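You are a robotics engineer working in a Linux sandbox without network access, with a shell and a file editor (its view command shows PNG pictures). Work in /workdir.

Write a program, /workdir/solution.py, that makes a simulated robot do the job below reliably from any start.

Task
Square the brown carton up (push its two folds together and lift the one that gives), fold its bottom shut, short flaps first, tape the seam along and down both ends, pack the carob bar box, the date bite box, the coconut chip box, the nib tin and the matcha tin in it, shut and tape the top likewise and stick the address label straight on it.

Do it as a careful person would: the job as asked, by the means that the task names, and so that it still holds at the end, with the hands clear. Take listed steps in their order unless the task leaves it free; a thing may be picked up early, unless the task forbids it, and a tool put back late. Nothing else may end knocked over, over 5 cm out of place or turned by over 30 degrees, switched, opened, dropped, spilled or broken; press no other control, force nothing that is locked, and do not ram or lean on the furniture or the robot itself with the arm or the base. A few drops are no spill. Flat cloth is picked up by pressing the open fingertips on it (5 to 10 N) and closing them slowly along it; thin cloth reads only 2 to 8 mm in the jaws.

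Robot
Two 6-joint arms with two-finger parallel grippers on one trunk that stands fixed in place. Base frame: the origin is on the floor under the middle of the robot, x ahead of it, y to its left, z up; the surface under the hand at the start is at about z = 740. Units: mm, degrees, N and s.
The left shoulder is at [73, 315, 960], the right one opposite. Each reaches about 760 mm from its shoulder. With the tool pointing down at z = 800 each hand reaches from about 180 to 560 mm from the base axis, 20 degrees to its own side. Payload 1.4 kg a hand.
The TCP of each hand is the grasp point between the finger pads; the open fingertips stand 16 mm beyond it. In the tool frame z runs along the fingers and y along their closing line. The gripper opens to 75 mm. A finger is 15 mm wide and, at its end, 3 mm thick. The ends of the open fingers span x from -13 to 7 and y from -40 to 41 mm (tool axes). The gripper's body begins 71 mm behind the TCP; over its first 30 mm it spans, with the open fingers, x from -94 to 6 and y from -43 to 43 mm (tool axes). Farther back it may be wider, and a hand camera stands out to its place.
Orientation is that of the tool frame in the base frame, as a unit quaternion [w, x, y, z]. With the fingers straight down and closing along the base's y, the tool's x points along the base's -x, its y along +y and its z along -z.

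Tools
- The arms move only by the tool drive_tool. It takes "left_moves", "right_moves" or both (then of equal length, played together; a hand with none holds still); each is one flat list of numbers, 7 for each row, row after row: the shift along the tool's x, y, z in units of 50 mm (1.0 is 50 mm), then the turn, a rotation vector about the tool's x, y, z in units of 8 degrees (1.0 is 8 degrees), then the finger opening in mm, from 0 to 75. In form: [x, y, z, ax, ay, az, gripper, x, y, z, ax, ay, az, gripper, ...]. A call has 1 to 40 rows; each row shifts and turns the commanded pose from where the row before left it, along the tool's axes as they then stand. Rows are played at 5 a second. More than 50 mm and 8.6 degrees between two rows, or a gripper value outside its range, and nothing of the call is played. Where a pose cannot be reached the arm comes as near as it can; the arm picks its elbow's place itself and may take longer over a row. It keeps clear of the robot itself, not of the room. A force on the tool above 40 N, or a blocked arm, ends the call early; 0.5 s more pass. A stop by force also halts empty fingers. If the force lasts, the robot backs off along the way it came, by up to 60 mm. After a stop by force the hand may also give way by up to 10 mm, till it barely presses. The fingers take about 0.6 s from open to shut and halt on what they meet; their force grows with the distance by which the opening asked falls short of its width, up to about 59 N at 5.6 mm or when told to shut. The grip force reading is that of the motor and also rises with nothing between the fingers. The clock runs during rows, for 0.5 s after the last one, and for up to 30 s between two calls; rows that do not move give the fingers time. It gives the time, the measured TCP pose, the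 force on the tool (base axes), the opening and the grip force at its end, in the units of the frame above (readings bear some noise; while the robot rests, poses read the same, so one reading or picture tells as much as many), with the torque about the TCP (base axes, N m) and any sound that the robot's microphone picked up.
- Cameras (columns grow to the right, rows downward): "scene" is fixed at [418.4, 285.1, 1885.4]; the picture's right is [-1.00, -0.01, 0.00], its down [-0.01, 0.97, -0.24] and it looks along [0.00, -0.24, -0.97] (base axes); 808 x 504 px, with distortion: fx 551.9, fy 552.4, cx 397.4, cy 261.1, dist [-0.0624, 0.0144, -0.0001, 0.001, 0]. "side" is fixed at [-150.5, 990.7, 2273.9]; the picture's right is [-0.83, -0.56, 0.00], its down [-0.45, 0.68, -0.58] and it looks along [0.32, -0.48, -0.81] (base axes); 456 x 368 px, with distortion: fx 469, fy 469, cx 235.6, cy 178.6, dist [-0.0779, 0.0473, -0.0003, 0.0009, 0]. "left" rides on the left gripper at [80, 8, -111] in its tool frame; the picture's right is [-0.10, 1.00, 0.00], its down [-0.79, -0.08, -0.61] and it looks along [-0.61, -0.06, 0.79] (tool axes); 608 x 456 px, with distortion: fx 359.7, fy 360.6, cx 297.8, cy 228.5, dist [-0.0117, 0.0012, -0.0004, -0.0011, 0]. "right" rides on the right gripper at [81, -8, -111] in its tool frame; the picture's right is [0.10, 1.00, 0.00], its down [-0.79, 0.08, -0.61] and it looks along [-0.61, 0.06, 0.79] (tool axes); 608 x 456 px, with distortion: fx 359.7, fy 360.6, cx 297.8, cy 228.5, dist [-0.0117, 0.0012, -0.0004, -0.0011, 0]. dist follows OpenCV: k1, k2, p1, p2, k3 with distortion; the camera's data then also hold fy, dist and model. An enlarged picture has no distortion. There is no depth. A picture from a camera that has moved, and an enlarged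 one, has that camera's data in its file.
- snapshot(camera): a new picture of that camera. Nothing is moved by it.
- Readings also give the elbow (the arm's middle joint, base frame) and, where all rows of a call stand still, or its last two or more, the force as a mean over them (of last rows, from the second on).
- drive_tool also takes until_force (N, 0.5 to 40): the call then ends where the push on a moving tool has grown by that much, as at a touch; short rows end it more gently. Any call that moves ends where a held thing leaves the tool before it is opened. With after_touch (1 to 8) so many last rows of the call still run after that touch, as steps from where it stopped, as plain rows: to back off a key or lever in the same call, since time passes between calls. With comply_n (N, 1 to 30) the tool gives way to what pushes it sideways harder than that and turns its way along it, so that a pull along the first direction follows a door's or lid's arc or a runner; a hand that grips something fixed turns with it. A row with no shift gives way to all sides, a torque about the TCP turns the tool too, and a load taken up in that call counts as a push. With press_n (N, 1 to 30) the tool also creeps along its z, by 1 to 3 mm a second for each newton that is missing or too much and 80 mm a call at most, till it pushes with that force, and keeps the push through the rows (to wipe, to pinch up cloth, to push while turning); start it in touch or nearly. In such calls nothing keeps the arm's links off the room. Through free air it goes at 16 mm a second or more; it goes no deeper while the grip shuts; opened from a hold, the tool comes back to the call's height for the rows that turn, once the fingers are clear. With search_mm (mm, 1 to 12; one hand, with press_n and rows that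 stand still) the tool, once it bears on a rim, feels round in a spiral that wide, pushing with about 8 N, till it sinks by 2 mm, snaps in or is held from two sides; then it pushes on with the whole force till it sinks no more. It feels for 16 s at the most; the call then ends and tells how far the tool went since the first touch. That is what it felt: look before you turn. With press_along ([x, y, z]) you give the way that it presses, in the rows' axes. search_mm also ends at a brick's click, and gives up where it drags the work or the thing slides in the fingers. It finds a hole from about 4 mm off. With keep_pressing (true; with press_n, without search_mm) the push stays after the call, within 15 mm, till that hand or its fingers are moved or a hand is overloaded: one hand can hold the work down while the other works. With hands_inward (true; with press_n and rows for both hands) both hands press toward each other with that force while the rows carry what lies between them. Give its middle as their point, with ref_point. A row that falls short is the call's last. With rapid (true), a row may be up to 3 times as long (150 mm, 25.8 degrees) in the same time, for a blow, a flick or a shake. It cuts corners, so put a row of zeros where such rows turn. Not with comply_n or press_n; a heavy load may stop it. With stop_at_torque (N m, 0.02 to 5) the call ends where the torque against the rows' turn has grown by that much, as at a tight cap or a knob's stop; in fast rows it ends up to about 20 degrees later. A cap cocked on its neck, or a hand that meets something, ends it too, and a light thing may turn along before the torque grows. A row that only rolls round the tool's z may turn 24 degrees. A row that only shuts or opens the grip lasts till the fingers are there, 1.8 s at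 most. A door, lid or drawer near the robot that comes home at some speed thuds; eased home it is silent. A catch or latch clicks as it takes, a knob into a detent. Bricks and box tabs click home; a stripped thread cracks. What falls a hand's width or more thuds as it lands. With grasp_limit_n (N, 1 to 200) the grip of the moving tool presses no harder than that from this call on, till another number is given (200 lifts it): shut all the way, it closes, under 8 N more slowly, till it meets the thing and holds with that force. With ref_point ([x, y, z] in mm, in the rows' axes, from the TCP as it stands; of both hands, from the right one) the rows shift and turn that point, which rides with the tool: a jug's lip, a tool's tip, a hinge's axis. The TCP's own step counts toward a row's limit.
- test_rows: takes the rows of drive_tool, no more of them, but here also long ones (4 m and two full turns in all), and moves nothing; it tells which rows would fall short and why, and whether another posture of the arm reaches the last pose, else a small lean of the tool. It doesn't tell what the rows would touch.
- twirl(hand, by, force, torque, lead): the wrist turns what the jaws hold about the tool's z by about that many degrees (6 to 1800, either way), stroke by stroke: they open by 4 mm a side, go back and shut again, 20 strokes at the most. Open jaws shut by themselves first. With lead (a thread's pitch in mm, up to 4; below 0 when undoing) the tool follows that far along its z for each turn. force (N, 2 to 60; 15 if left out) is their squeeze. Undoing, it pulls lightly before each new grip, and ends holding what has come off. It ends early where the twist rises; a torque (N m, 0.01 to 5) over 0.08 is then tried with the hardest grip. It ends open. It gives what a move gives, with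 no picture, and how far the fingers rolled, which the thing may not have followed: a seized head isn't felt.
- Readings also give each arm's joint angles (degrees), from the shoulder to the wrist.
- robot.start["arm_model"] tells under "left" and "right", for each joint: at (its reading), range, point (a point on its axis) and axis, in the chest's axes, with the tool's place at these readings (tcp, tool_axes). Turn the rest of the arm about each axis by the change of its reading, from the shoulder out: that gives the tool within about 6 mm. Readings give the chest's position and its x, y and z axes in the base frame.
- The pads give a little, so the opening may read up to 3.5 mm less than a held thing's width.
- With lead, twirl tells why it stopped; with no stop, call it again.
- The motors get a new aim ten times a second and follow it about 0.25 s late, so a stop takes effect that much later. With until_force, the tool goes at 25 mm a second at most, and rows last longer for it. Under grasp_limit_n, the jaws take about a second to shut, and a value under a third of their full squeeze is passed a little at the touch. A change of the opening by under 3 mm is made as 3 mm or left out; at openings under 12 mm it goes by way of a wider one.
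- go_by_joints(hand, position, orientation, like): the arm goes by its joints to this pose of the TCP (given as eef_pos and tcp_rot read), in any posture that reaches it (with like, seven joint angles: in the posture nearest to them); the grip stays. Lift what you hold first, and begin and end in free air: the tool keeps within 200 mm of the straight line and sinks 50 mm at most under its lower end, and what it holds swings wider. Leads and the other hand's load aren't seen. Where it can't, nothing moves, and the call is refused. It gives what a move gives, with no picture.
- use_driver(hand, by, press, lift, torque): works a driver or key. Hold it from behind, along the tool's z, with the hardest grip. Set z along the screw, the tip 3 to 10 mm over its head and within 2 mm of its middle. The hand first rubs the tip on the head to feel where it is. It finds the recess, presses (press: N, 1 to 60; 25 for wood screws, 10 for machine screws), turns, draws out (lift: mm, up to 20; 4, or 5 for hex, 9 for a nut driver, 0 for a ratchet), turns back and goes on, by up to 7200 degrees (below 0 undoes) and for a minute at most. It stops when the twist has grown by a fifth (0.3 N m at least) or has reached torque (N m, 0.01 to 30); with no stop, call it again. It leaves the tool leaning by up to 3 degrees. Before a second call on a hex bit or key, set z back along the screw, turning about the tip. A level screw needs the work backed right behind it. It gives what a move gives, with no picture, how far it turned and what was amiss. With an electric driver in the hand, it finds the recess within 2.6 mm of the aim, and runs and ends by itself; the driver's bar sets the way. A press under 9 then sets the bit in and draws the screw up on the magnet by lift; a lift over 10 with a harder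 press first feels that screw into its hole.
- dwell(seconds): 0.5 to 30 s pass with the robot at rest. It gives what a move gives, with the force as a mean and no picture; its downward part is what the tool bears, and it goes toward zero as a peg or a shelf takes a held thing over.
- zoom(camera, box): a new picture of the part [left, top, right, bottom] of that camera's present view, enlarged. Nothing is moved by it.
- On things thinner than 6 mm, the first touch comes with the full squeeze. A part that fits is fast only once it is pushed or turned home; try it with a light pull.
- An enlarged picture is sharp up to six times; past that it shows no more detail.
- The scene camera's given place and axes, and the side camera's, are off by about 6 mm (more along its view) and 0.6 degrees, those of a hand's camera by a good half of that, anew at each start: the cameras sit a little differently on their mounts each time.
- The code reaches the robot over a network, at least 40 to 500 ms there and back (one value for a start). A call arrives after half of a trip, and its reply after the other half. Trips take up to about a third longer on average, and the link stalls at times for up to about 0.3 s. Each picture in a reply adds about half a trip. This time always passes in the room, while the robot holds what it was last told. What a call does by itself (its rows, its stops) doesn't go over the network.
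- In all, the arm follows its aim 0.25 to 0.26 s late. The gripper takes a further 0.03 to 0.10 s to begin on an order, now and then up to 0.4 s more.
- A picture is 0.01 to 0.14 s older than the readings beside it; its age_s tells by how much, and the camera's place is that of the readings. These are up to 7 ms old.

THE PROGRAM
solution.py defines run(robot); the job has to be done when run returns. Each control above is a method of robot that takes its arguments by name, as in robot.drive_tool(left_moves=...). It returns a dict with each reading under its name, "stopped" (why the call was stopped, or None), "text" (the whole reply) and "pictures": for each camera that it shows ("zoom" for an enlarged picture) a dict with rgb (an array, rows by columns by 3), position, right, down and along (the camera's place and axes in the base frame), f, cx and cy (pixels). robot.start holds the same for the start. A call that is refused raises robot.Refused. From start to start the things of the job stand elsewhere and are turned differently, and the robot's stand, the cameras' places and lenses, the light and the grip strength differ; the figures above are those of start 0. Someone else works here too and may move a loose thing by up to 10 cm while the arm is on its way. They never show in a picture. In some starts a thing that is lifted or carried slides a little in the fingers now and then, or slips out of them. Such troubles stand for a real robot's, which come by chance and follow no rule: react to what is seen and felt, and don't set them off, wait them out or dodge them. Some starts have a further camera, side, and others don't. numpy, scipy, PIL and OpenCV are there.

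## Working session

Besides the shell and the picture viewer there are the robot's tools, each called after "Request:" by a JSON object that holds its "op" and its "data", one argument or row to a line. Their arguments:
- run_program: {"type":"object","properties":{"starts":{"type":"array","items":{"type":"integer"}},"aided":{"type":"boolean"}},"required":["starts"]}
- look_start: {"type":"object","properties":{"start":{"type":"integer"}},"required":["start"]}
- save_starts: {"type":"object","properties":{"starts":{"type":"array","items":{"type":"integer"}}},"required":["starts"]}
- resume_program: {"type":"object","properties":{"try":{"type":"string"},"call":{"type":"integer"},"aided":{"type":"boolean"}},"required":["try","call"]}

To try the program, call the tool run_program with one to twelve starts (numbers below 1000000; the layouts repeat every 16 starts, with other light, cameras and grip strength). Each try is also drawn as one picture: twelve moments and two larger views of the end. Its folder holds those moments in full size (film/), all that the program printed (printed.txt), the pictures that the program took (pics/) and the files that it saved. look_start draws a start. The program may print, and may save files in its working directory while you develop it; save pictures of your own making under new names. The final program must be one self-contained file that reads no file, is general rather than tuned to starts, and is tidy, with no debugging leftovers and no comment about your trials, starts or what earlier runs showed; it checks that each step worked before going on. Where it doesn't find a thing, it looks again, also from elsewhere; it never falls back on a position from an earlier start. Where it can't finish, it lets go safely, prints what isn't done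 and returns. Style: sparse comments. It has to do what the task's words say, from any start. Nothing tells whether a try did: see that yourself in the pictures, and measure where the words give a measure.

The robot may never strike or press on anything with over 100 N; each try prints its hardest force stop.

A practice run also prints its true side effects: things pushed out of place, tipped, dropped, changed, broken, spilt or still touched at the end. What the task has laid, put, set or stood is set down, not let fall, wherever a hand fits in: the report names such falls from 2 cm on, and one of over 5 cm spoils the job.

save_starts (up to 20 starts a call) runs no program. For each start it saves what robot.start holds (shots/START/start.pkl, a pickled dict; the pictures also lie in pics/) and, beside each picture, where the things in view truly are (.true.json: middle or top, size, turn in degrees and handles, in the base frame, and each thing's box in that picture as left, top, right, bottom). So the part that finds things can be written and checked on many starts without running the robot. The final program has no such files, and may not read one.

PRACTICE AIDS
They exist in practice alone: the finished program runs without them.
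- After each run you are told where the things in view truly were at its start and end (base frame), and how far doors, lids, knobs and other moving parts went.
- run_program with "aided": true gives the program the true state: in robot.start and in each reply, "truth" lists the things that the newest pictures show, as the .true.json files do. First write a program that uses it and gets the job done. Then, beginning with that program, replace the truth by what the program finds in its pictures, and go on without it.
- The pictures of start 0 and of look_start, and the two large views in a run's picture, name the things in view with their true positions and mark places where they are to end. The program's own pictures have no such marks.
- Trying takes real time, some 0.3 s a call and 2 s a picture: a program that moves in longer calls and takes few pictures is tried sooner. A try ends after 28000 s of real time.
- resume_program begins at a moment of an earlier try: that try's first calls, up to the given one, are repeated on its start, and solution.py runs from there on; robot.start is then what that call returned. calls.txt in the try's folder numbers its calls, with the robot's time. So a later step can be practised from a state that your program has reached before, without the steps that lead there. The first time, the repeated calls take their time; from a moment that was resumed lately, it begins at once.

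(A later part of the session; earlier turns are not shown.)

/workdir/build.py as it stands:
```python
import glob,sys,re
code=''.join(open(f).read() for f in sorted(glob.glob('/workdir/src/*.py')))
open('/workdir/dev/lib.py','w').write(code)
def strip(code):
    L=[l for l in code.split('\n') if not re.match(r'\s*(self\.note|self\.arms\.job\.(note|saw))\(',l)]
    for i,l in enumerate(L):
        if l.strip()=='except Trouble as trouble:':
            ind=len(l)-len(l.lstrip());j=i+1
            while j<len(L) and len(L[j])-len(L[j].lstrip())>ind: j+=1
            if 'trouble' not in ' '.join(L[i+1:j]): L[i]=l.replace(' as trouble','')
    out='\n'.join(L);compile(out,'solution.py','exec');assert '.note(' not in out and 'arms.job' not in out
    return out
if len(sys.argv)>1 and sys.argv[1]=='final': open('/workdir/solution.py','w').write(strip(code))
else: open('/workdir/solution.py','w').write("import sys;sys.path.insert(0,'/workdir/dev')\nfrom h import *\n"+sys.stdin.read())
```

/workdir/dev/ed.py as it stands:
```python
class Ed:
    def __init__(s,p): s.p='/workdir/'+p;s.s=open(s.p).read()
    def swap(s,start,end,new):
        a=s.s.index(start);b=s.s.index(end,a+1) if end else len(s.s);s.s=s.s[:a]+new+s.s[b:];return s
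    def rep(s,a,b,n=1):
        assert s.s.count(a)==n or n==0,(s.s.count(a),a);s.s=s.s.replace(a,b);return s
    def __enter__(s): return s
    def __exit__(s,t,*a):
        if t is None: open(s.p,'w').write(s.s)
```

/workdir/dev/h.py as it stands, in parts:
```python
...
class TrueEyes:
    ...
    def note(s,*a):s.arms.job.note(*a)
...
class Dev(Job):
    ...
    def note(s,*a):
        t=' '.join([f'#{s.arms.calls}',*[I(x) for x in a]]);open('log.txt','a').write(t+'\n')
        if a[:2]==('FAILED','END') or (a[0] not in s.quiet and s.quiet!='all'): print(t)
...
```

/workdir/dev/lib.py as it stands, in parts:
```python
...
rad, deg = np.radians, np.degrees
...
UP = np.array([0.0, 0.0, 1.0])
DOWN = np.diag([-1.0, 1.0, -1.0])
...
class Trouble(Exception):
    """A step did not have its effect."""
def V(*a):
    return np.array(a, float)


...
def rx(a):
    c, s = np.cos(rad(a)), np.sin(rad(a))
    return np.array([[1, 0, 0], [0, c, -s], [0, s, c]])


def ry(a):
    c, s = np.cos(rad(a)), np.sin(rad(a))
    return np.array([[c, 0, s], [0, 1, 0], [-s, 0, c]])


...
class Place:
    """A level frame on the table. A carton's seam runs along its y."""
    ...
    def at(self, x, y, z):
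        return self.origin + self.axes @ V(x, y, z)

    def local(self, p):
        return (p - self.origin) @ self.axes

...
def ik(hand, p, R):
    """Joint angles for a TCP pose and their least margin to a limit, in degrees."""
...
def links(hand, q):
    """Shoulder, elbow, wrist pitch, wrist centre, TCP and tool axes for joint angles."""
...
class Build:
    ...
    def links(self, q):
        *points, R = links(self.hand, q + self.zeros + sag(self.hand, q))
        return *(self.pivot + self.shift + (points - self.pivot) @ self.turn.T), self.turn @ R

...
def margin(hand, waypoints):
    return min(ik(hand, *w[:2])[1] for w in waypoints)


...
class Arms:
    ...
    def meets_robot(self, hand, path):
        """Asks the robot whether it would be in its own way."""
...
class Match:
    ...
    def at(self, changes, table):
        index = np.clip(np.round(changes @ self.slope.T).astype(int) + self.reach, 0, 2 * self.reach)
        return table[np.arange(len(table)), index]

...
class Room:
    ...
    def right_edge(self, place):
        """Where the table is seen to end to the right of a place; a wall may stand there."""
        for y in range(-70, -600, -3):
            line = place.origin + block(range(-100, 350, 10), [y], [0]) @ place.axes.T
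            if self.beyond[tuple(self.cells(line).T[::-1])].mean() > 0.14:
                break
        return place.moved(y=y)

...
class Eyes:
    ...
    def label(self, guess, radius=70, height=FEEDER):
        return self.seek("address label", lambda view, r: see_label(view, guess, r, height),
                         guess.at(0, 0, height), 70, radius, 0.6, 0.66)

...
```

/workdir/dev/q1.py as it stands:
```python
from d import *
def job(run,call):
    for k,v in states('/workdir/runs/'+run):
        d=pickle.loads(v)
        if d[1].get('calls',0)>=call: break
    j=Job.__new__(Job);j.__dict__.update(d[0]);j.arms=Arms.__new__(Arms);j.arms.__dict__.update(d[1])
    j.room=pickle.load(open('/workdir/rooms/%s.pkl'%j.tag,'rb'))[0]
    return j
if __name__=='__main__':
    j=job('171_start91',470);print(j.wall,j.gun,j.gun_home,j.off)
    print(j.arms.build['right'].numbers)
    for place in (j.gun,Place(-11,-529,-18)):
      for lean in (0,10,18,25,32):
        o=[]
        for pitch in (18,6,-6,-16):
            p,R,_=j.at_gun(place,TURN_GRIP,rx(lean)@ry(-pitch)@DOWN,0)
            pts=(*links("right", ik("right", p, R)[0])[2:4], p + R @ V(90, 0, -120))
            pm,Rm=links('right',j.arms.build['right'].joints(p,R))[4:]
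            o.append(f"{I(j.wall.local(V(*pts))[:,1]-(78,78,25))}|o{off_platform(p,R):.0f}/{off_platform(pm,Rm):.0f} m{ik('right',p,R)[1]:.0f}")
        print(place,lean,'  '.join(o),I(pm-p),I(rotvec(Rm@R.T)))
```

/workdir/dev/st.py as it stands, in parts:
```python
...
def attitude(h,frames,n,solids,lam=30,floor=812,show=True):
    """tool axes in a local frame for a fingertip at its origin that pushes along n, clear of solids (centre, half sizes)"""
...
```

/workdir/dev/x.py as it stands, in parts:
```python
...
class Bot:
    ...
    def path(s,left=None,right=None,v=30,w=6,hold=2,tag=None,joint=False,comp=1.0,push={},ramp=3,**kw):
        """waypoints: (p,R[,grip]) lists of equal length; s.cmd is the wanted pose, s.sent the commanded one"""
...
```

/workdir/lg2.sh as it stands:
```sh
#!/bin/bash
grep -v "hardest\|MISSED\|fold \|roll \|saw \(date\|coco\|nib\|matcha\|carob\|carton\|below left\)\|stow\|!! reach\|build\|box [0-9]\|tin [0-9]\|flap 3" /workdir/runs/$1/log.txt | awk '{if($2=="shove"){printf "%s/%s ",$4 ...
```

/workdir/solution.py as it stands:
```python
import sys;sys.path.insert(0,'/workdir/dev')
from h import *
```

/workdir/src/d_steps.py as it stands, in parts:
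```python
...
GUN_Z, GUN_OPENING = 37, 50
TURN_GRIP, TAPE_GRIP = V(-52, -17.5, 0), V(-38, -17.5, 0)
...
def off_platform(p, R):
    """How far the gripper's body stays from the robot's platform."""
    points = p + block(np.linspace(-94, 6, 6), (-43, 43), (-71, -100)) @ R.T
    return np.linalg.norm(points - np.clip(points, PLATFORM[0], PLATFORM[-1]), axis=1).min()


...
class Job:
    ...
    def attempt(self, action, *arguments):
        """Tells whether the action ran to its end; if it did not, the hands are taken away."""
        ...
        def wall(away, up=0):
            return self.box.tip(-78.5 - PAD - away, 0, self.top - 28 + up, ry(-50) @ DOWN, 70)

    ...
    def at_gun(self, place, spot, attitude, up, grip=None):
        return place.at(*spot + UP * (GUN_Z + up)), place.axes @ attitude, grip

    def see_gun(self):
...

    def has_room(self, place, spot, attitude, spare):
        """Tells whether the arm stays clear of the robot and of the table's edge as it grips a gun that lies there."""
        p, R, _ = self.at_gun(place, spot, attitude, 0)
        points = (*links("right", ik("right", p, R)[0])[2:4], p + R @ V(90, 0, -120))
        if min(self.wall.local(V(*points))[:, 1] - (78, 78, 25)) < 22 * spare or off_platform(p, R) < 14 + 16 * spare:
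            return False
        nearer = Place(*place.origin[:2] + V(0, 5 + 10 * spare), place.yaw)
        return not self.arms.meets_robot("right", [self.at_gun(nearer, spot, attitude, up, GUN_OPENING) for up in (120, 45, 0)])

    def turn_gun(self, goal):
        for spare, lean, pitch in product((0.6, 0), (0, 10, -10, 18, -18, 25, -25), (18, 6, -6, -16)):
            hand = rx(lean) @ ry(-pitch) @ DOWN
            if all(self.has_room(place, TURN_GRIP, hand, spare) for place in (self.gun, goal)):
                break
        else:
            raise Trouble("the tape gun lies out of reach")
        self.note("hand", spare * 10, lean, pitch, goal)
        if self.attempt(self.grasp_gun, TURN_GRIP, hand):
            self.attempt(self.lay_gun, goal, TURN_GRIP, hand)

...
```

View /workdir/runs/170_start78/film.png

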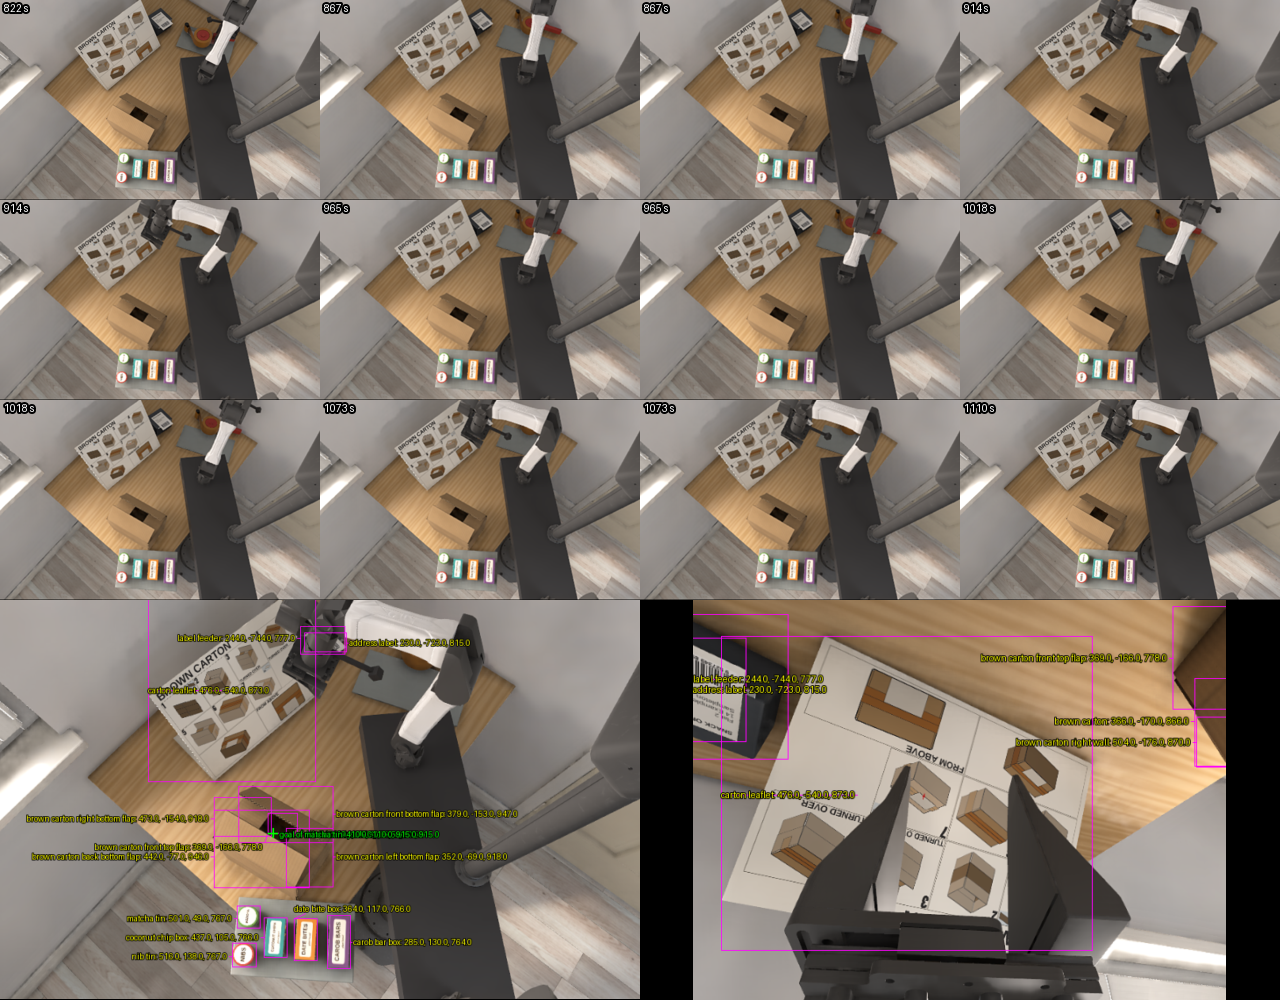

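```bash
cd /workdir && cp -r src src_old11 && python - <<'E'
import sys;sys.path.insert(0,'dev')
from ed import Ed
with Ed('src/d_steps.py') as e:
    e.rep('''        return place.at(*spot + UP * (GUN_Z + up)), place.axes @ attitude, grip
''','''        """A hand that leans to one side comes in from that side."""
        return place.at(*spot + V(0, up * attitude[1, 2] / attitude[2, 2], GUN_Z + up)), place.axes @ attitude, grip
''')
    e.swap('    def has_room(','        if self.attempt(self.grasp_gun, TURN_GRIP, hand):','''    def off_wall(self, place, spot, attitude):
        """How far the wrist and its camera stay from the table's edge as the hand grips a gun that lies there."""
        p, R, _ = self.at_gun(place, spot, attitude, 0)
        points = (*links("right", ik("right", p, R)[0])[2:4], p + R @ V(90, 0, -120))
        return min(self.wall.local(V(*points))[:, 1] - (78, 78, 25))

    def has_room(self, place, spot, attitude, spare):
        nearer = Place(*place.origin[:2] + V(0, 2 + 13 * spare), place.yaw)
        return (self.off_wall(place, spot, attitude) > 22 * spare
                and off_platform(*self.at_gun(place, spot, attitude, 0)[:2]) > 14 + 16 * spare
                and not self.arms.meets_robot("right", [self.at_gun(nearer, spot, attitude, up, GUN_OPENING) for up in (120, 45, 0)]))

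    def turn_gun(self, goal):
        """The hand leans no more than it has to, away from the robot or from the table's edge."""
        def awkwardness(hand):
            return abs(hand[1, 2]) - hand[0, 2] / 4 + max(0, 1 - self.off_wall(self.gun, TURN_GRIP, hand) / 60)

        hands = [rx(lean) @ ry(-pitch) @ DOWN for lean, pitch in product(range(-32, 33, 8), (18, 6, -6, -16))]
        for spare, hand in product((0.4, 0), sorted(hands, key=awkwardness)):
            if all(self.has_room(place, TURN_GRIP, hand, spare) for place in (self.gun, goal)):
                break
        else:
            raise Trouble("the tape gun lies out of reach")
        self.note("hand", spare * 10, deg(np.arcsin(hand[1::-1, 2])), self.off_wall(self.gun, TURN_GRIP, hand), goal)
''')
E
sed -n '/def off_wall/,/def handy(/p' src/d_steps.py | tail -12; python build.py </dev/null; cd dev; cat > q2.py <<'E'
from q1 import *
j=job('170_start78',440);print(j.wall,j.gun,j.gun_home,j.off)
for place in (j.gun,j.gun_home):
  for lean in range(-32,9,8):
    print(place,lean,[(round(j.off_wall(place,TURN_GRIP,A:=rx(lean)@ry(-p)@DOWN)),round(margin('right',[j.at_gun(place,TURN_GRIP,A,u) for u in(0,45,120)]))) for p in (18,6,-6,-16)])
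E
python q2.py
```

```text
        hands = [rx(lean) @ ry(-pitch) @ DOWN for lean, pitch in product(range(-32, 33, 8), (18, 6, -6, -16))]
        for spare, hand in product((0.4, 0), sorted(hands, key=awkwardness)):
            if all(self.has_room(place, TURN_GRIP, hand, spare) for place in (self.gun, goal)):
                break
        else:
            raise Trouble("the tape gun lies out of reach")
        self.note("hand", spare * 10, deg(np.arcsin(hand[1::-1, 2])), self.off_wall(self.gun, TURN_GRIP, hand), goal)
        if self.attempt(self.grasp_gun, TURN_GRIP, hand):
            self.attempt(self.lay_gun, goal, TURN_GRIP, hand)

    def handy(self, place, spare):
-189,-735,-45 -108,-666,-31 -34,-578,-19 [-3.8  8.8  0. ]
-108,-666,-31 -32 [(67, 23), (84, 30), (96, 36), (96, 40)]
-108,-666,-31 -24 [(56, 24), (71, 30), (77, 36), (78, 40)]
-108,-666,-31 -16 [(42, 24), (50, 30), (56, 35), (59, 39)]
-108,-666,-31 -8 [(20, 24), (28, 30), (35, 35), (40, 34)]
-108,-666,-31 0 [(-5, 19), (5, 21), (12, 21), (16, 20)]
-108,-666,-31 8 [(-38, 2), (-28, 4), (-19, 4), (-13, 4)]
-34,-578,-19 -32 [(144, 6), (164, 16), (184, 15), (200, 17)]
-34,-578,-19 -24 [(134, 10), (152, 21), (170, 25), (184, 26)]
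-34,-578,-19 -16 [(124, 13), (139, 22), (155, 30), (168, 35)]
-34,-578,-19 -8 [(114, 15), (126, 23), (139, 30), (151, 35)]
-34,-578,-19 0 [(95, 16), (112, 23), (123, 30), (133, 33)]
-34,-578,-19 8 [(64, 15), (84, 18), (101, 21), (113, 22)]
```

```bash
cd /workdir && python build.py <<'E'
def run(robot):
    j=Dev(robot);j.quiet='all'
    j.wall=j.room.right_edge(Place(*j.gun_home.origin[:2],j.tray_home.yaw))
    if robot.start['time_s']<900: j.do('take_gun','leave_seam')
    else: j.do(*STEPS[4:])
E
```

```text
(no output)
```

Request:
{"op": "resume_program", "data": {
  "try": "167_start91",
  "call": 464,
  "aided": true
}}

```text
start 91: the program ran to its end; ended at 2849 s after 896 calls; force stops 0; side effects: goods board was pushed out of place; picture: runs/172_start91/film.png
truly, at the start (base frame, mm): brown carton middle [265.0, -236.0, 742.0], turned -156.0 degrees; carob bar box middle [357.0, 47.0, 764.0], turned -134.0 degrees; brown carton inside top [247.0, -195.0, 818.0], turned -156.0 degrees; date bite box middle [414.0, -9.0, 766.0], turned -134.0 degrees; coconut chip box middle [468.0, -62.0, 766.0], turned -134.0 degrees; nib tin middle [551.0, -80.0, 767.0], turned -134.0 degrees; matcha tin middle [488.0, -144.0, 767.0], turned -134.0 degrees; address label middle [206.0, -633.0, 815.0], turned -132.0 degrees; brown carton back top flap middle [164.0, -378.0, 751.0], turned to 0.0 degrees (shut 90.0, open 0.0); brown carton front top flap middle [301.0, -317.0, 742.0], turned to 0.0 degrees (shut 90.0, open 0.0); brown carton left top flap middle [331.0, -300.0, 748.0], turned to 0.0 degrees (shut 90.0, open 0.0); brown carton back wall middle [128.0, -297.0, 751.0], turned to 178.0 degrees (shut 90.0, open 0.0);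 brown carton left wall middle [297.0, -222.0, 748.0], turned to 2.0 degrees (shut 90.0, open 0.0); carton leaflet middle [492.0, -499.0, 873.0], turned -137.0 degrees; label feeder middle [225.0, -650.0, 777.0], turned -132.0 degrees; brown carton back bottom flap middle [92.0, -215.0, 751.0], turned to 0.0 degrees (shut 90.0, open 0.0)
truly, at the end (base frame, mm): brown carton middle [279.0, -288.0, 792.0], turned 149.0 degrees; carob bar box middle [355.0, -205.0, 763.0], turned -29.0 degrees; date bite box middle [320.0, -266.0, 764.0], turned -30.0 degrees; coconut chip box middle [313.0, -260.0, 800.0], turned -30.0 degrees; nib tin middle [388.0, -222.0, 799.0], turned -115.0 degrees; matcha tin middle [323.0, -185.0, 796.0], turned -102.0 degrees; address label middle [302.0, -248.0, 845.0], turned -123.0 degrees; brown carton front top flap middle [298.0, -255.0, 843.0], turned to 90.2 degrees (shut 90.0, open 0.0); brown carton right top flap middle [253.0, -181.0, 839.0], turned to 89.9 degrees (shut 90.0, open 0.0); red tape gun middle [-10.0, -502.0, 777.0], turned -33.0 degrees; brown carton left top flap middle [378.0, -260.0, 839.0], turned to 89.9 degrees (shut 90.0, open 0.0); brown carton back top flap middle [333.0, -186.0, 843.0], turned to 90.2 degrees (shut 90.0, open 0.0); tape gun board middle [-2.0, -499.0, 744.0], turned -134.0 degrees; brown carton right wall middle [220.0, -163.0, 792.0], turned to 87.4 degrees (shut 90.0, open 0.0); brown carton front bottom flap middle [298.0, -255.0, 742.0], turned to 90.0 degrees (shut 90.0, open 0.0); label feeder middle [225.0, -650.0, 777.0], turned -132.0 degrees
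truly, parts that move: brown carton back top flap turns from 90 (shut) to 0 (open) degrees: 0 at the start, -0.7 to 90.3 on the way, 90.2 at the end; brown carton front top flap turns from 90 (shut) to 0 (open) degrees: 0 at the start, -8 to 90.3 on the way, 90.2 at the end; brown carton left top flap turns from 90 (shut) to 0 (open) degrees: 0 at the start, -6 to 99.8 on the way, 89.9 at the end; brown carton back wall turns from 90 (shut) to 0 (open) degrees: 178 at the start, 92.3 to 178 on the way, 92.6 at the end; brown carton left wall turns from 90 (shut) to 0 (open) degrees: 2 at the start, 2 to 87.7 on the way, 87.4 at the end; brown carton back bottom flap turns from 90 (shut) to 0 (open) degrees: 0 at the start, 0 to 90.3 on the way, 90 at the end; brown carton front bottom flap turns from 90 (shut) to 0 (open) degrees: 44.1 at the start, 44.1 to 90.3 on the way, 90 at the end; brown carton left bottom flap turns from 90 (shut) to 0 (open) degrees: 88.5 at the start, 88.5 to 90 on the way, 89.7 at the end
resumed at 467 err 0.0
#1363 FAILED END a board would not move ['tray_back', 'move_board']
```

```bash
cd /workdir; ./lg2.sh 172_start91 | cut -c1-220
```

```text
#474 saw tape gun hand -10,-518,-34 0.81 err 5,-1,-1
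#495 hand 4 30,18 363 -11,-537,-6
#496 STOP stopped in row 12 (right hand): the arm was blocked; the commanded pose is now the measured one
#496 ## the right forearm leant on something, up to 33 N
#497 FAILED grasp_gun stopped in row 12 (right hand): the arm was blocked; the commanded pose is now the measure
#499 STOP stopped in row 6 (right hand): the arm was blocked (forearm on something outside); the commanded pose is now the measured one
#499 ## the right forearm leant on something, up to 49 N
#501 ## the right forearm leant on something, up to 8 N
#510 saw tape gun hand -10,-518,-34 0.73 err 5,-1,-1
#517 hand 4 0,-16 502 -11,-534,-10
#521 saw below right -10,-517,-34 0.68 err 0,1,0
#523 handle 23
#539 saw tape gun hand 5,-542,-10 0.81 err 8,-9,-1
#546 saw tape gun hand 2,-535,-9 0.86 err 5,-2,0
#555 saw below right -2,-535,-9 0.77 err -4,0,0
#557 handle 22
#567 shut 2,57,1
#631 saw tape gun hand 0,-530,-9 0.87 err 5,-3,-1
#632 saw shut carton scene 438,-87,53 1 0.87
== tape done #632 t1246
== turn_over done #654 t1292
#658 flap 2
== pack done #766 t1554
== fold_flaps done #844 t1711
#851 saw tape gun hand 4,-536,-10 0.81 err 9,-9,-2
#862 saw below right -4,-528,-8 0.77 err -8,8,1
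#864 handle 22
#874 shut 3,58,-4
#937 saw tape gun hand 1,-530,-9 0.79 err 8,-6,-1
#938 saw shut carton scene 419,-86,53 1 0.88
== tape done #938 t1924
#945 saw tape gun hand -1,-525,-9 0.84 err 6,-1,-1
#953 hand 4 0,-16 497 -9,-518,-34
#957 saw below right -1,-523,-9 0.68 err 0,2,0
#959 handle 23
#975 saw tape gun hand 11,-535,-35 0.82 err 10,-10,-1
#982 saw tape gun hand 9,-520,-45 0.71 err 8,5,-11
#996 hand 4 30,18 389 -9,-518,-34
#997 STOP stopped in row 12 (right hand): the arm was blocked (forearm on something outside); the commanded pose is now the measured one
#997 ## the right forearm leant on something, up to 42 N
#998 FAILED grasp_gun stopped in row 12 (right hand): the arm was blocked (forearm on something outside); the co
#999 ## the right forearm leant on something, up to 8 N
#1000 STOP stopped in row 5 (right hand): the arm was blocked (forearm on something outside); the commanded pose is now the measured one
#1000 ## the right forearm leant on something, up to 51 N
#1011 saw tape gun hand 10,-533,-35 0.80 err 9,-8,-1
#1018 hand 4 0,-16 504 -9,-518,-34
#1022 saw below right 5,-524,-34 0.68 err -5,9,0
#1024 handle 22
#1040 saw tape gun hand -10,-524,-33 0.78 err 8,-8,0
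#1047 saw tape gun hand -10,-524,-33 0.79 err 8,-8,0
== gun_back done #1047 t2177
#1054 saw address label hand 202,-650,-43 0.85 err 4,-3,-1
#1059 saw below right 202,-644,-41 0.43 err 0,6,2
#1091 saw shut carton scene 418,-87,52 0 0.88
#1092 saw address label scene 400,-111,-39 0.96 err -1,-2,0
#1092 label -30,-1,0 -1
== stick_label done #1092 t2290
#1106 saw shut carton scene 307,-235,58 0 0.81
#1106 plan 415,126,-12 427,-48,-45 384,51,-34 left 493,206,740 0,-1,0 0,-105,0
2/12 11/13 20/15 28/18 36/20 46/21 55/21 66/20 76/20 86/20 97/19 104/20  end 495,106,745 fl-12
#1129 saw grey board scene 390,59,-30 0.95 err 0,-3,-1
#1129 plan 390,59,-30 427,-48,-45 451,-13,-42 right 298,199,740 1,0,0 91,-52,0
2/12 7/19 11/28 19/31 31/27 41/28 50/29 59/30 68/33 78/33 89/31 100/29 101/35  end 382,150,744 fl-11
#1153 saw grey board scene 456,1,-41 0.95 err -2,-4,1
#1153 plan 456,1,-41 427,-48,-45 422,-47,-45 left 519,72,740 -1,-1,0 -29,-52,0
-8/27 -8/41 -7/55 -6/68 -5/82 -4/96 -4/110 -3/124 -3/138 -2/152  end 522,77,745 fl-14
#1174 saw grey board scene 457,1,-42 0.96 err -1,-4,0
#1174 plan 457,1,-42 427,-48,-45 422,-47,-45 left 520,72,740 -1,-1,0 -30,-52,0
-7/26 -7/40 -6/54 -5/68 -5/81 -4/95 -3/109 -3/123 -2/137 -1/151  end 523,76,742 fl-11
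#1195 saw grey board scene 456,1,-41 0.95 err -2,-4,1
#1195 plan 456,1,-41 427,-48,-45 422,-47,-45 left 519,73,740 -1,-1,0 -29,-52,0
-8/26 -7/41 -7/54 -6/68 -5/82 -5/96 -4/110 -3/124 -2/138 -2/152  end 522,77,741 fl-11
#1216 saw grey board scene 456,1,-41 0.95 err -2,-4,1
#1216 plan 456,1,-41 427,-48,-45 422,-47,-45 left 518,72,740 -1,-1,0 -29,-52,0
-8/27 -8/41 -7/55 -6/69 -6/83 -5/97 -4/111 -4/125 -3/139 -2/153  end 521,78,743 fl-13
#1237 saw grey board scene 456,1,-42 0.95 err -2,-3,0
#1237 plan 456,1,-42 427,-48,-45 422,-47,-45 left 519,72,740 -1,-1,0 -30,-52,0
-8/26 -7/41 -6/54 -6/68 -5/82 -4/96 -4/110 -3/124 -2/138 -2/152  end 522,78,742 fl-11
#1258 saw grey board scene 457,0,-41 0.95 err -1,-4,1
#1258 plan 457,0,-41 427,-48,-45 423,-48,-45 left 519,72,740 -1,-1,0 -29,-52,0
-8/26 -8/41 -7/55 -6/69 -6/83 -5/97 -4/111 -4/125 -3/139 -2/153  end 522,77,740 fl-11
#1279 saw grey board scene 456,0,-41 0.95 err -2,-4,1
#1279 plan 456,0,-41 427,-48,-45 422,-48,-45 left 519,72,740 -1,-1,0 -29,-52,0
-9/27 -8/42 -8/56 -7/70 -6/84 -6/98 -5/112 -4/125 -3/139 -3/153  end 521,78,744 fl-12
#1300 saw grey board scene 457,1,-42 0.95 err -1,-4,0
#1300 plan 457,1,-42 427,-48,-45 423,-48,-45 left 520,72,740 -1,-1,0 -30,-52,0
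-8/26 -7/40 -6/54 -6/68 -5/82 -4/96 -3/109 -3/124 -2/138 -1/152  end 523,76,742 fl-12
#1321 saw grey board scene 456,1,-41 0.95 err -2,-4,1
#1321 plan 456,1,-41 427,-48,-45 422,-48,-45 left 519,72,740 -1,-1,0 -29,-52,0
-8/26 -7/41 -7/55 -6/69 -5/82 -5/97 -4/110 -3/124 -2/138 -2/152  end 522,77,741 fl-13
#1342 saw grey board scene 457,1,-41 0.95 err -1,-4,1
#1342 plan 457,1,-41 427,-48,-45 423,-47,-45 left 520,72,740 -1,-1,0 -29,-52,0
-8/26 -8/41 -7/54 -6/68 -5/82 -5/96 -4/110 -3/124 -3/139 -2/153  end 522,78,744 fl-11
#1363 saw grey board scene 456,1,-42 0.96 err -2,-4,0
#1363 FAILED END a board would not move ['tray_back', 'move_board']
```

View /workdir/runs/172_start91/film.png

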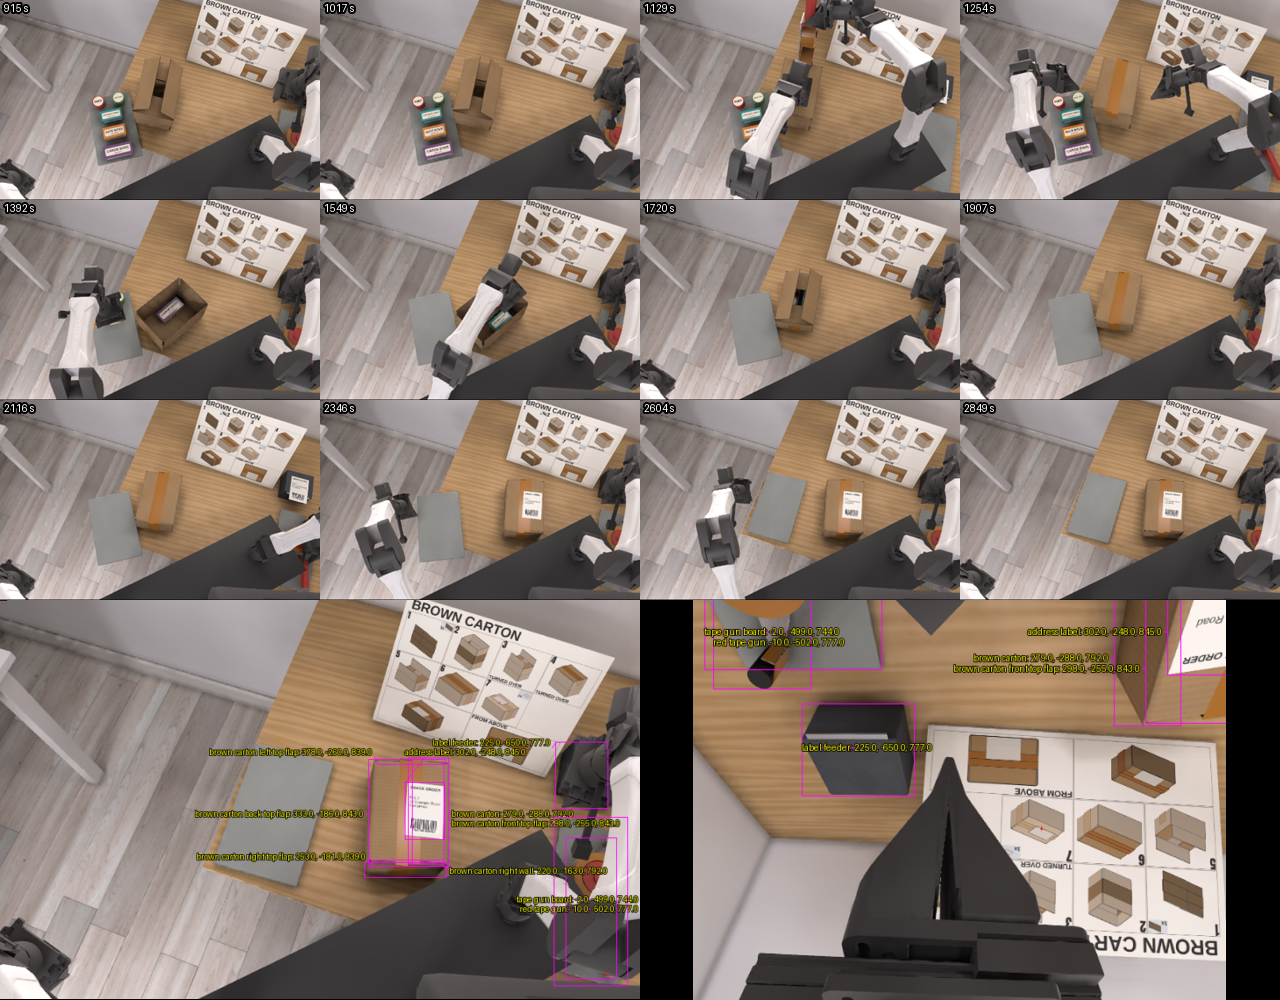

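```bash
cd /workdir && for r in runs/1[3-7]*; do if grep -q " shove " $r/log.txt 2>/dev/null; then echo -n "$(basename $r): "; awk '{if($2=="plan"){if(last)printf "%s ",last; h=substr($6,1,1); last=""} if($2=="shove"){split($7,a,","); last=h"["$8"|z"a[3]-740"|d"$4"|f"$5"]"}} END{print last}' $r/log.txt; fi; done | cut -c1-330 | tail -28
cd dev; cat > q3.py <<'E'
from q1 import *
import os
for run in sorted(os.listdir('../runs')):
    if run[:3] in('162','167') :
        try:
            j=job(run,330);yaw=(j.tray_home or j.tray).yaw;g=Place(*j.gun_home.origin[:2],yaw);w=j.room.right_edge(g);j.wall=w
            print(run,int(run.split('start')[1])%16,j.gun_home,'yaw',round(yaw),'edge',round(g.local(w.origin)[1]),'tray-gun',I(g.local((j.tray_home or j.tray).origin)),'label',I(g.local(j.label.origin)),'off',round(j.off_wall(j.gun_home,TAPE_GRIP,TAPE_HAND)),round(j.off_wall(j.gun_home,TURN_GRIP,ry(-18)@DOWN)))
        except Exception as e: print(run,repr(e)[:60])
E
python q3.py
```

```text
141_start11: 5[|z-740|d469,-76,743|f9,-1,-2] 3[|z-740|d447,-23,754|f-6,-5,2] 3[|z-740|d367,-18,740|f-11,-14,7] 3[|z-740|d369,-18,740|f-10,-14,7] 3[|z-740|d421,41,739|f-10,-14,2] 4[|z-740|d397,43,739|f-5,-12,3] 4[|z-740|d398,43,739|f-4,-12,4] 4[|z-740|d431,40,739|f-5,-11,4] 4[|z-740|d401,43,739|f-4,-11,3] 4[|z-740|d401,44,739|f-6
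141_start14: 5[|z-740|d452,-71,742|f9,0,-1] 3[|z-740|d417,-29,741|f-6,-7,2] 3[|z-740|d361,-9,741|f-10,-12,7] 3[|z-740|d363,-8,741|f-11,-14,5] 3[|z-740|d365,-7,740|f-11,-13,7] 3[|z-740|d364,-6,741|f-11,-14,8] 3[|z-740|d364,-5,740|f-11,-14,8] 3[|z-740|d367,-5,741|f-12,-13,7] 3[|z-740|d368,-3,741|f-10,-14,7] 3[|z-740|d370,-1,741|f-
142_start11: 5[|z-740|d465,-65,747|f8,4,-2] 5[|z-740|d493,-64,743|f11,0,-4] 3[|z-740|d401,-10,754|f-7,-13,19] 3[|z-740|d405,-2,747|f-5,-7,3] 3[|z-740|d402,-4,746|f-6,-7,3] 3[|z-740|d400,-7,746|f-6,-7,4] 3[|z-740|d402,-6,746|f-5,-7,7] 3[|z-740|d402,-3,746|f-5,-5,3] 3[|z-740|d403,-3,746|f-4,-5,3] 3[|z-740|d401,-6,746|f-8,-7,6] 3[|
142_start14: 5[|z-740|d455,-73,745|f9,-1,-2] 3[|z-740|d416,-33,747|f-8,-7,7] 3[|z-740|d428,-36,747|f-10,-9,11] 3[|z-740|d441,-38,748|f-8,-7,5] 4[|z-740|d476,-24,747|f-6,-6,3] 3[|z-740|d424,-22,747|f-8,-7,6] 3[|z-740|d418,-24,748|f-7,-6,6] 3[|z-740|d419,-24,747|f-8,-7,6] 3[|z-740|d417,-25,747|f-8,-8,9] 3[|z-740|d391,-61,761|f-4,-
143_start14: 5[|z-740|d457,-69,748|f6,2,1] 4[|z-740|d462,-81,744|f10,-1,-4] 3[|z-740|d355,-107,742|f-11,-13,10] 3[|z-740|d354,-107,741|f-12,-13,11] 3[|z-740|d355,-106,743|f-12,-14,11] 3[|z-740|d357,-108,743|f-10,-13,10] 3[|z-740|d357,-107,742|f-11,-14,13] 3[|z-740|d376,-94,754|f-4,-3,2] 3[|z-740|d356,-106,743|f-12,-12,11] 3[|z-7
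144_start14: 5[8,2,-1|z9|d104|f8] 4[10,-1,-3|z4|d57|f49] 3[-5,-4,1|z18|d69|f16] 3[-6,-4,1|z22|d66|f20] 3[-7,-6,5|z6|d105|f8] 3[-4,-3,2|z13|d25|f7] 3[-6,-4,2|z13|d68|f4] 3[-3,-2,0|z13|d39|f31] 4[-3,-2,1|z20|d53|f26] 4[-5,-3,2|z18|d60|f15] 5[5,0,-2|z4|d61|f44]
145_start14: 5[11,-3,1|z1|d107|f83] 3[-1,-1,-2|z14|d57|f89] 3[-6,-4,3|z24|d93|f50] 4[-7,-9,3|z0|d81|f61] 
146_start11: r[-5,-5,2|z3|d108|f43] l[3,-7,-1|z2|d104|f49] l[-1,-12,2|z1|d41|f104] l[-5,-5,1|z2|d11|f84] r[-6,-10,4|z-2|d12|f37] r[-3,-8,3|z-1|d13|f35] l[-2,-4,2|z2|d25|f70] 
146_start14: r[0,-7,4|z4|d102|f51] r[-6,-7,2|z4|d103|f36] l[1,-6,-1|z4|d64|f49] 
147_start14: l[-6,5,3|z4|d103|f36] r[5,7,-2|z9|d32|f21] r[5,6,-1|z9|d32|f22] r[3,6,-2|z9|d35|f18] r[4,5,-1|z9|d36|f16] r[6,7,-2|z9|d34|f20] r[6,5,0|z9|d34|f19] r[6,7,-2|z9|d34|f19] r[6,5,0|z9|d34|f20]
148_start14: l[3|z10|d22|f12] l[3|z4|d104|f32] r[0|z9|d88|f18] r[0|z6|d73|f33] 
152_start14: l[-10|z5|d108|f17] r[57|z9|d108|f10] r[58|z10|d102|f23] r[52|z46|d-14|f65] r[55|z9|d109|f13] r[54|z9|d105|f10] r[57|z9|d110|f13] r[54|z10|d101|f18] r[59|z9|d103|f21] r[56|z50|d-15|f68] r[54|z10|d107|f16] r[55|z10|d103|f21]
153_start14: l[-10|z5|d107|f16] r[-12|z3|d101|f28] r[-11|z-1|d2|f162] r[-13|z5|d30|f28] l[-12|z3|d-1|f151] l[-13|z3|d-1|f152] l[-12|z3|d-2|f153] l[-10|z3|d-2|f152] l[-17|z0|d-1|f152] l[-13|z2|d-1|f152] l[-10|z2|d-1|f152] l[-12|z2|d-1|f152]
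154_start27: r[-1|z2|d106|f43] l[2|z4|d105|f30] l[2|z3|d76|f58]
154_start30: r[0|z1|d109|f46] l[2|z3|d105|f37]
158_start30: l[-11|z5|d107|f12] r[-10|z6|d90|f15] l[-12|z4|d89|f26]
161_start27: l[-12|z4|d102|f27] l[-12|z4|d105|f10] l[-15|z6|d105|f29]
162_start63: r[2|z5|d93|f52] r[2|z4|d114|f69]
167_start107: r[0|z2|d101|f58] r[-1|z2|d88|f41] l[3|z5|d113|f40] l[3|z5|d117|f64]
167_start110: r[0|z1|d105|f38] l[3|z4|d113|f26] r[-3|z-2|d47|f79] l[-11|z7|d105|f17] l[-12|z7|d103|f19] l[-11|z7|d109|f20] l[-12|z7|d88|f17] l[-12|z7|d88|f18] l[-11|z7|d90|f18] l[-12|z7|d88|f21] l[-12|z7|d90|f18] l[-11|z7|d91|f15] l[-11|z7|d75|f19]
167_start75: r[0|z2|d107|f45] r[0|z3|d124|f41] l[3|z4|d78|f153] l[-12|z5|d105|f23] l[3|z4|d43|f56] l[4|z5|d12|f50] l[4|z5|d17|f46] r[-12|z5|d104|f33]
167_start78: r[0|z2|d121|f42] l[2|z3|d103|f40]
167_start91: r[0|z2|d117|f50] l[2|z4|d108|f33] l[2|z3|d45|f97]
167_start94: r[-1|z1|d107|f50] l[2|z3|d111|f34] l[-11|z6|d86|f21] r[-12|z7|d101|f10] r[-12|z7|d74|f11] r[-11|z6|d57|f10] r[-12|z8|d45|f10] l[-12|z6|d45|f23]
172_start91: l[-12|z5|d104|f20] r[-11|z4|d101|f35] l[-14|z5|d-2|f152] l[-11|z2|d-1|f151] l[-11|z1|d-2|f152] l[-13|z3|d-2|f153] l[-11|z2|d-2|f152] l[-11|z0|d-2|f153] l[-12|z4|d-3|f153] l[-12|z2|d-1|f152] l[-13|z1|d-2|f152] l[-11|z4|d-2|f153]
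162_start48 0 446,-368,-5 yaw 1 edge -238 tray-gun 15,659,0 label 276,3,0 off 155 150
162_start49 1 404,-332,14 yaw -1 edge -253 tray-gun -20,634,0 label 280,1,0 off 129 142
162_start50 2 511,-322,-12 yaw -1 edge -184 tray-gun -49,700,0 label 245,81,0 off 109 100
162_start51 3 524,-310,12 yaw -7 edge -190 tray-gun -115,651,0 label 235,104,0 off 59 75
162_start53 5 374,-356,5 yaw 4 edge -238 tray-gun -2,647,0 label 262,22,0 off 139 141
162_start54 6 391,-340,7 yaw 1 edge -193 tray-gun 19,686,0 label 275,74,0 off 85 91
162_start55 7 456,-438,-7 yaw 7 edge -211 tray-gun 49,676,0 label 295,32,0 off 142 131
162_start56 8 498,-412,30 yaw 5 edge -598 tray-gun 1,681,0 label 247,41,0 off 458 478
162_start57 9 453,-455,22 yaw -1 edge -187 tray-gun -42,711,0 label 293,73,0 off 49 68
162_start58 10 346,-382,10 yaw 4 edge -253 tray-gun 30,644,0 label 258,19,0 off 145 150
162_start61 13 467,-450,-4 yaw 3 edge -190 tray-gun 14,674,0 label 259,45,0 off 108 102
162_start63 15 454,-342,7 yaw -3 edge -352 tray-gun -50,585,0 label 276,-30,0 off 237 246
167_start107 AttributeError("'Job' object has no attribute 'gun_home'")
167_start110 14 -43,-593,-17 yaw -44 edge -205 tray-gun -50,714,0 label 278,90,0 off 58 79
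167_start66 2 515,-343,-13 yaw -1 edge -187 tray-gun -47,698,0 label 246,81,0 off 113 104
167_start68 4 472,-491,-1 yaw -4 edge -163 tray-gun -90,717,0 label 228,116,0 off 61 64
167_start72 AttributeError("'Job' object has no attribute 'tray'")
167_start75 11 -10,-503,-34 yaw -45 edge -238 tray-gun -17,642,0 label 240,54,0 off 120 131
167_start76 12 381,-507,8 yaw 2 edge -178 tray-gun -25,744,0 label 269,80,0 off 71 76
167_start78 14 -34,-578,-19 yaw -45 edge -220 tray-gun -56,711,0 label 276,84,0 off 74 95
167_start91 11 -9,-518,-34 yaw -45 edge -598 tray-gun -24,640,0 label 242,56,0 off 480 491
167_start94 14 -20,-585,-18 yaw -44 edge -202 tray-gun -53,713,0 label 281,87,0 off 56 77
```

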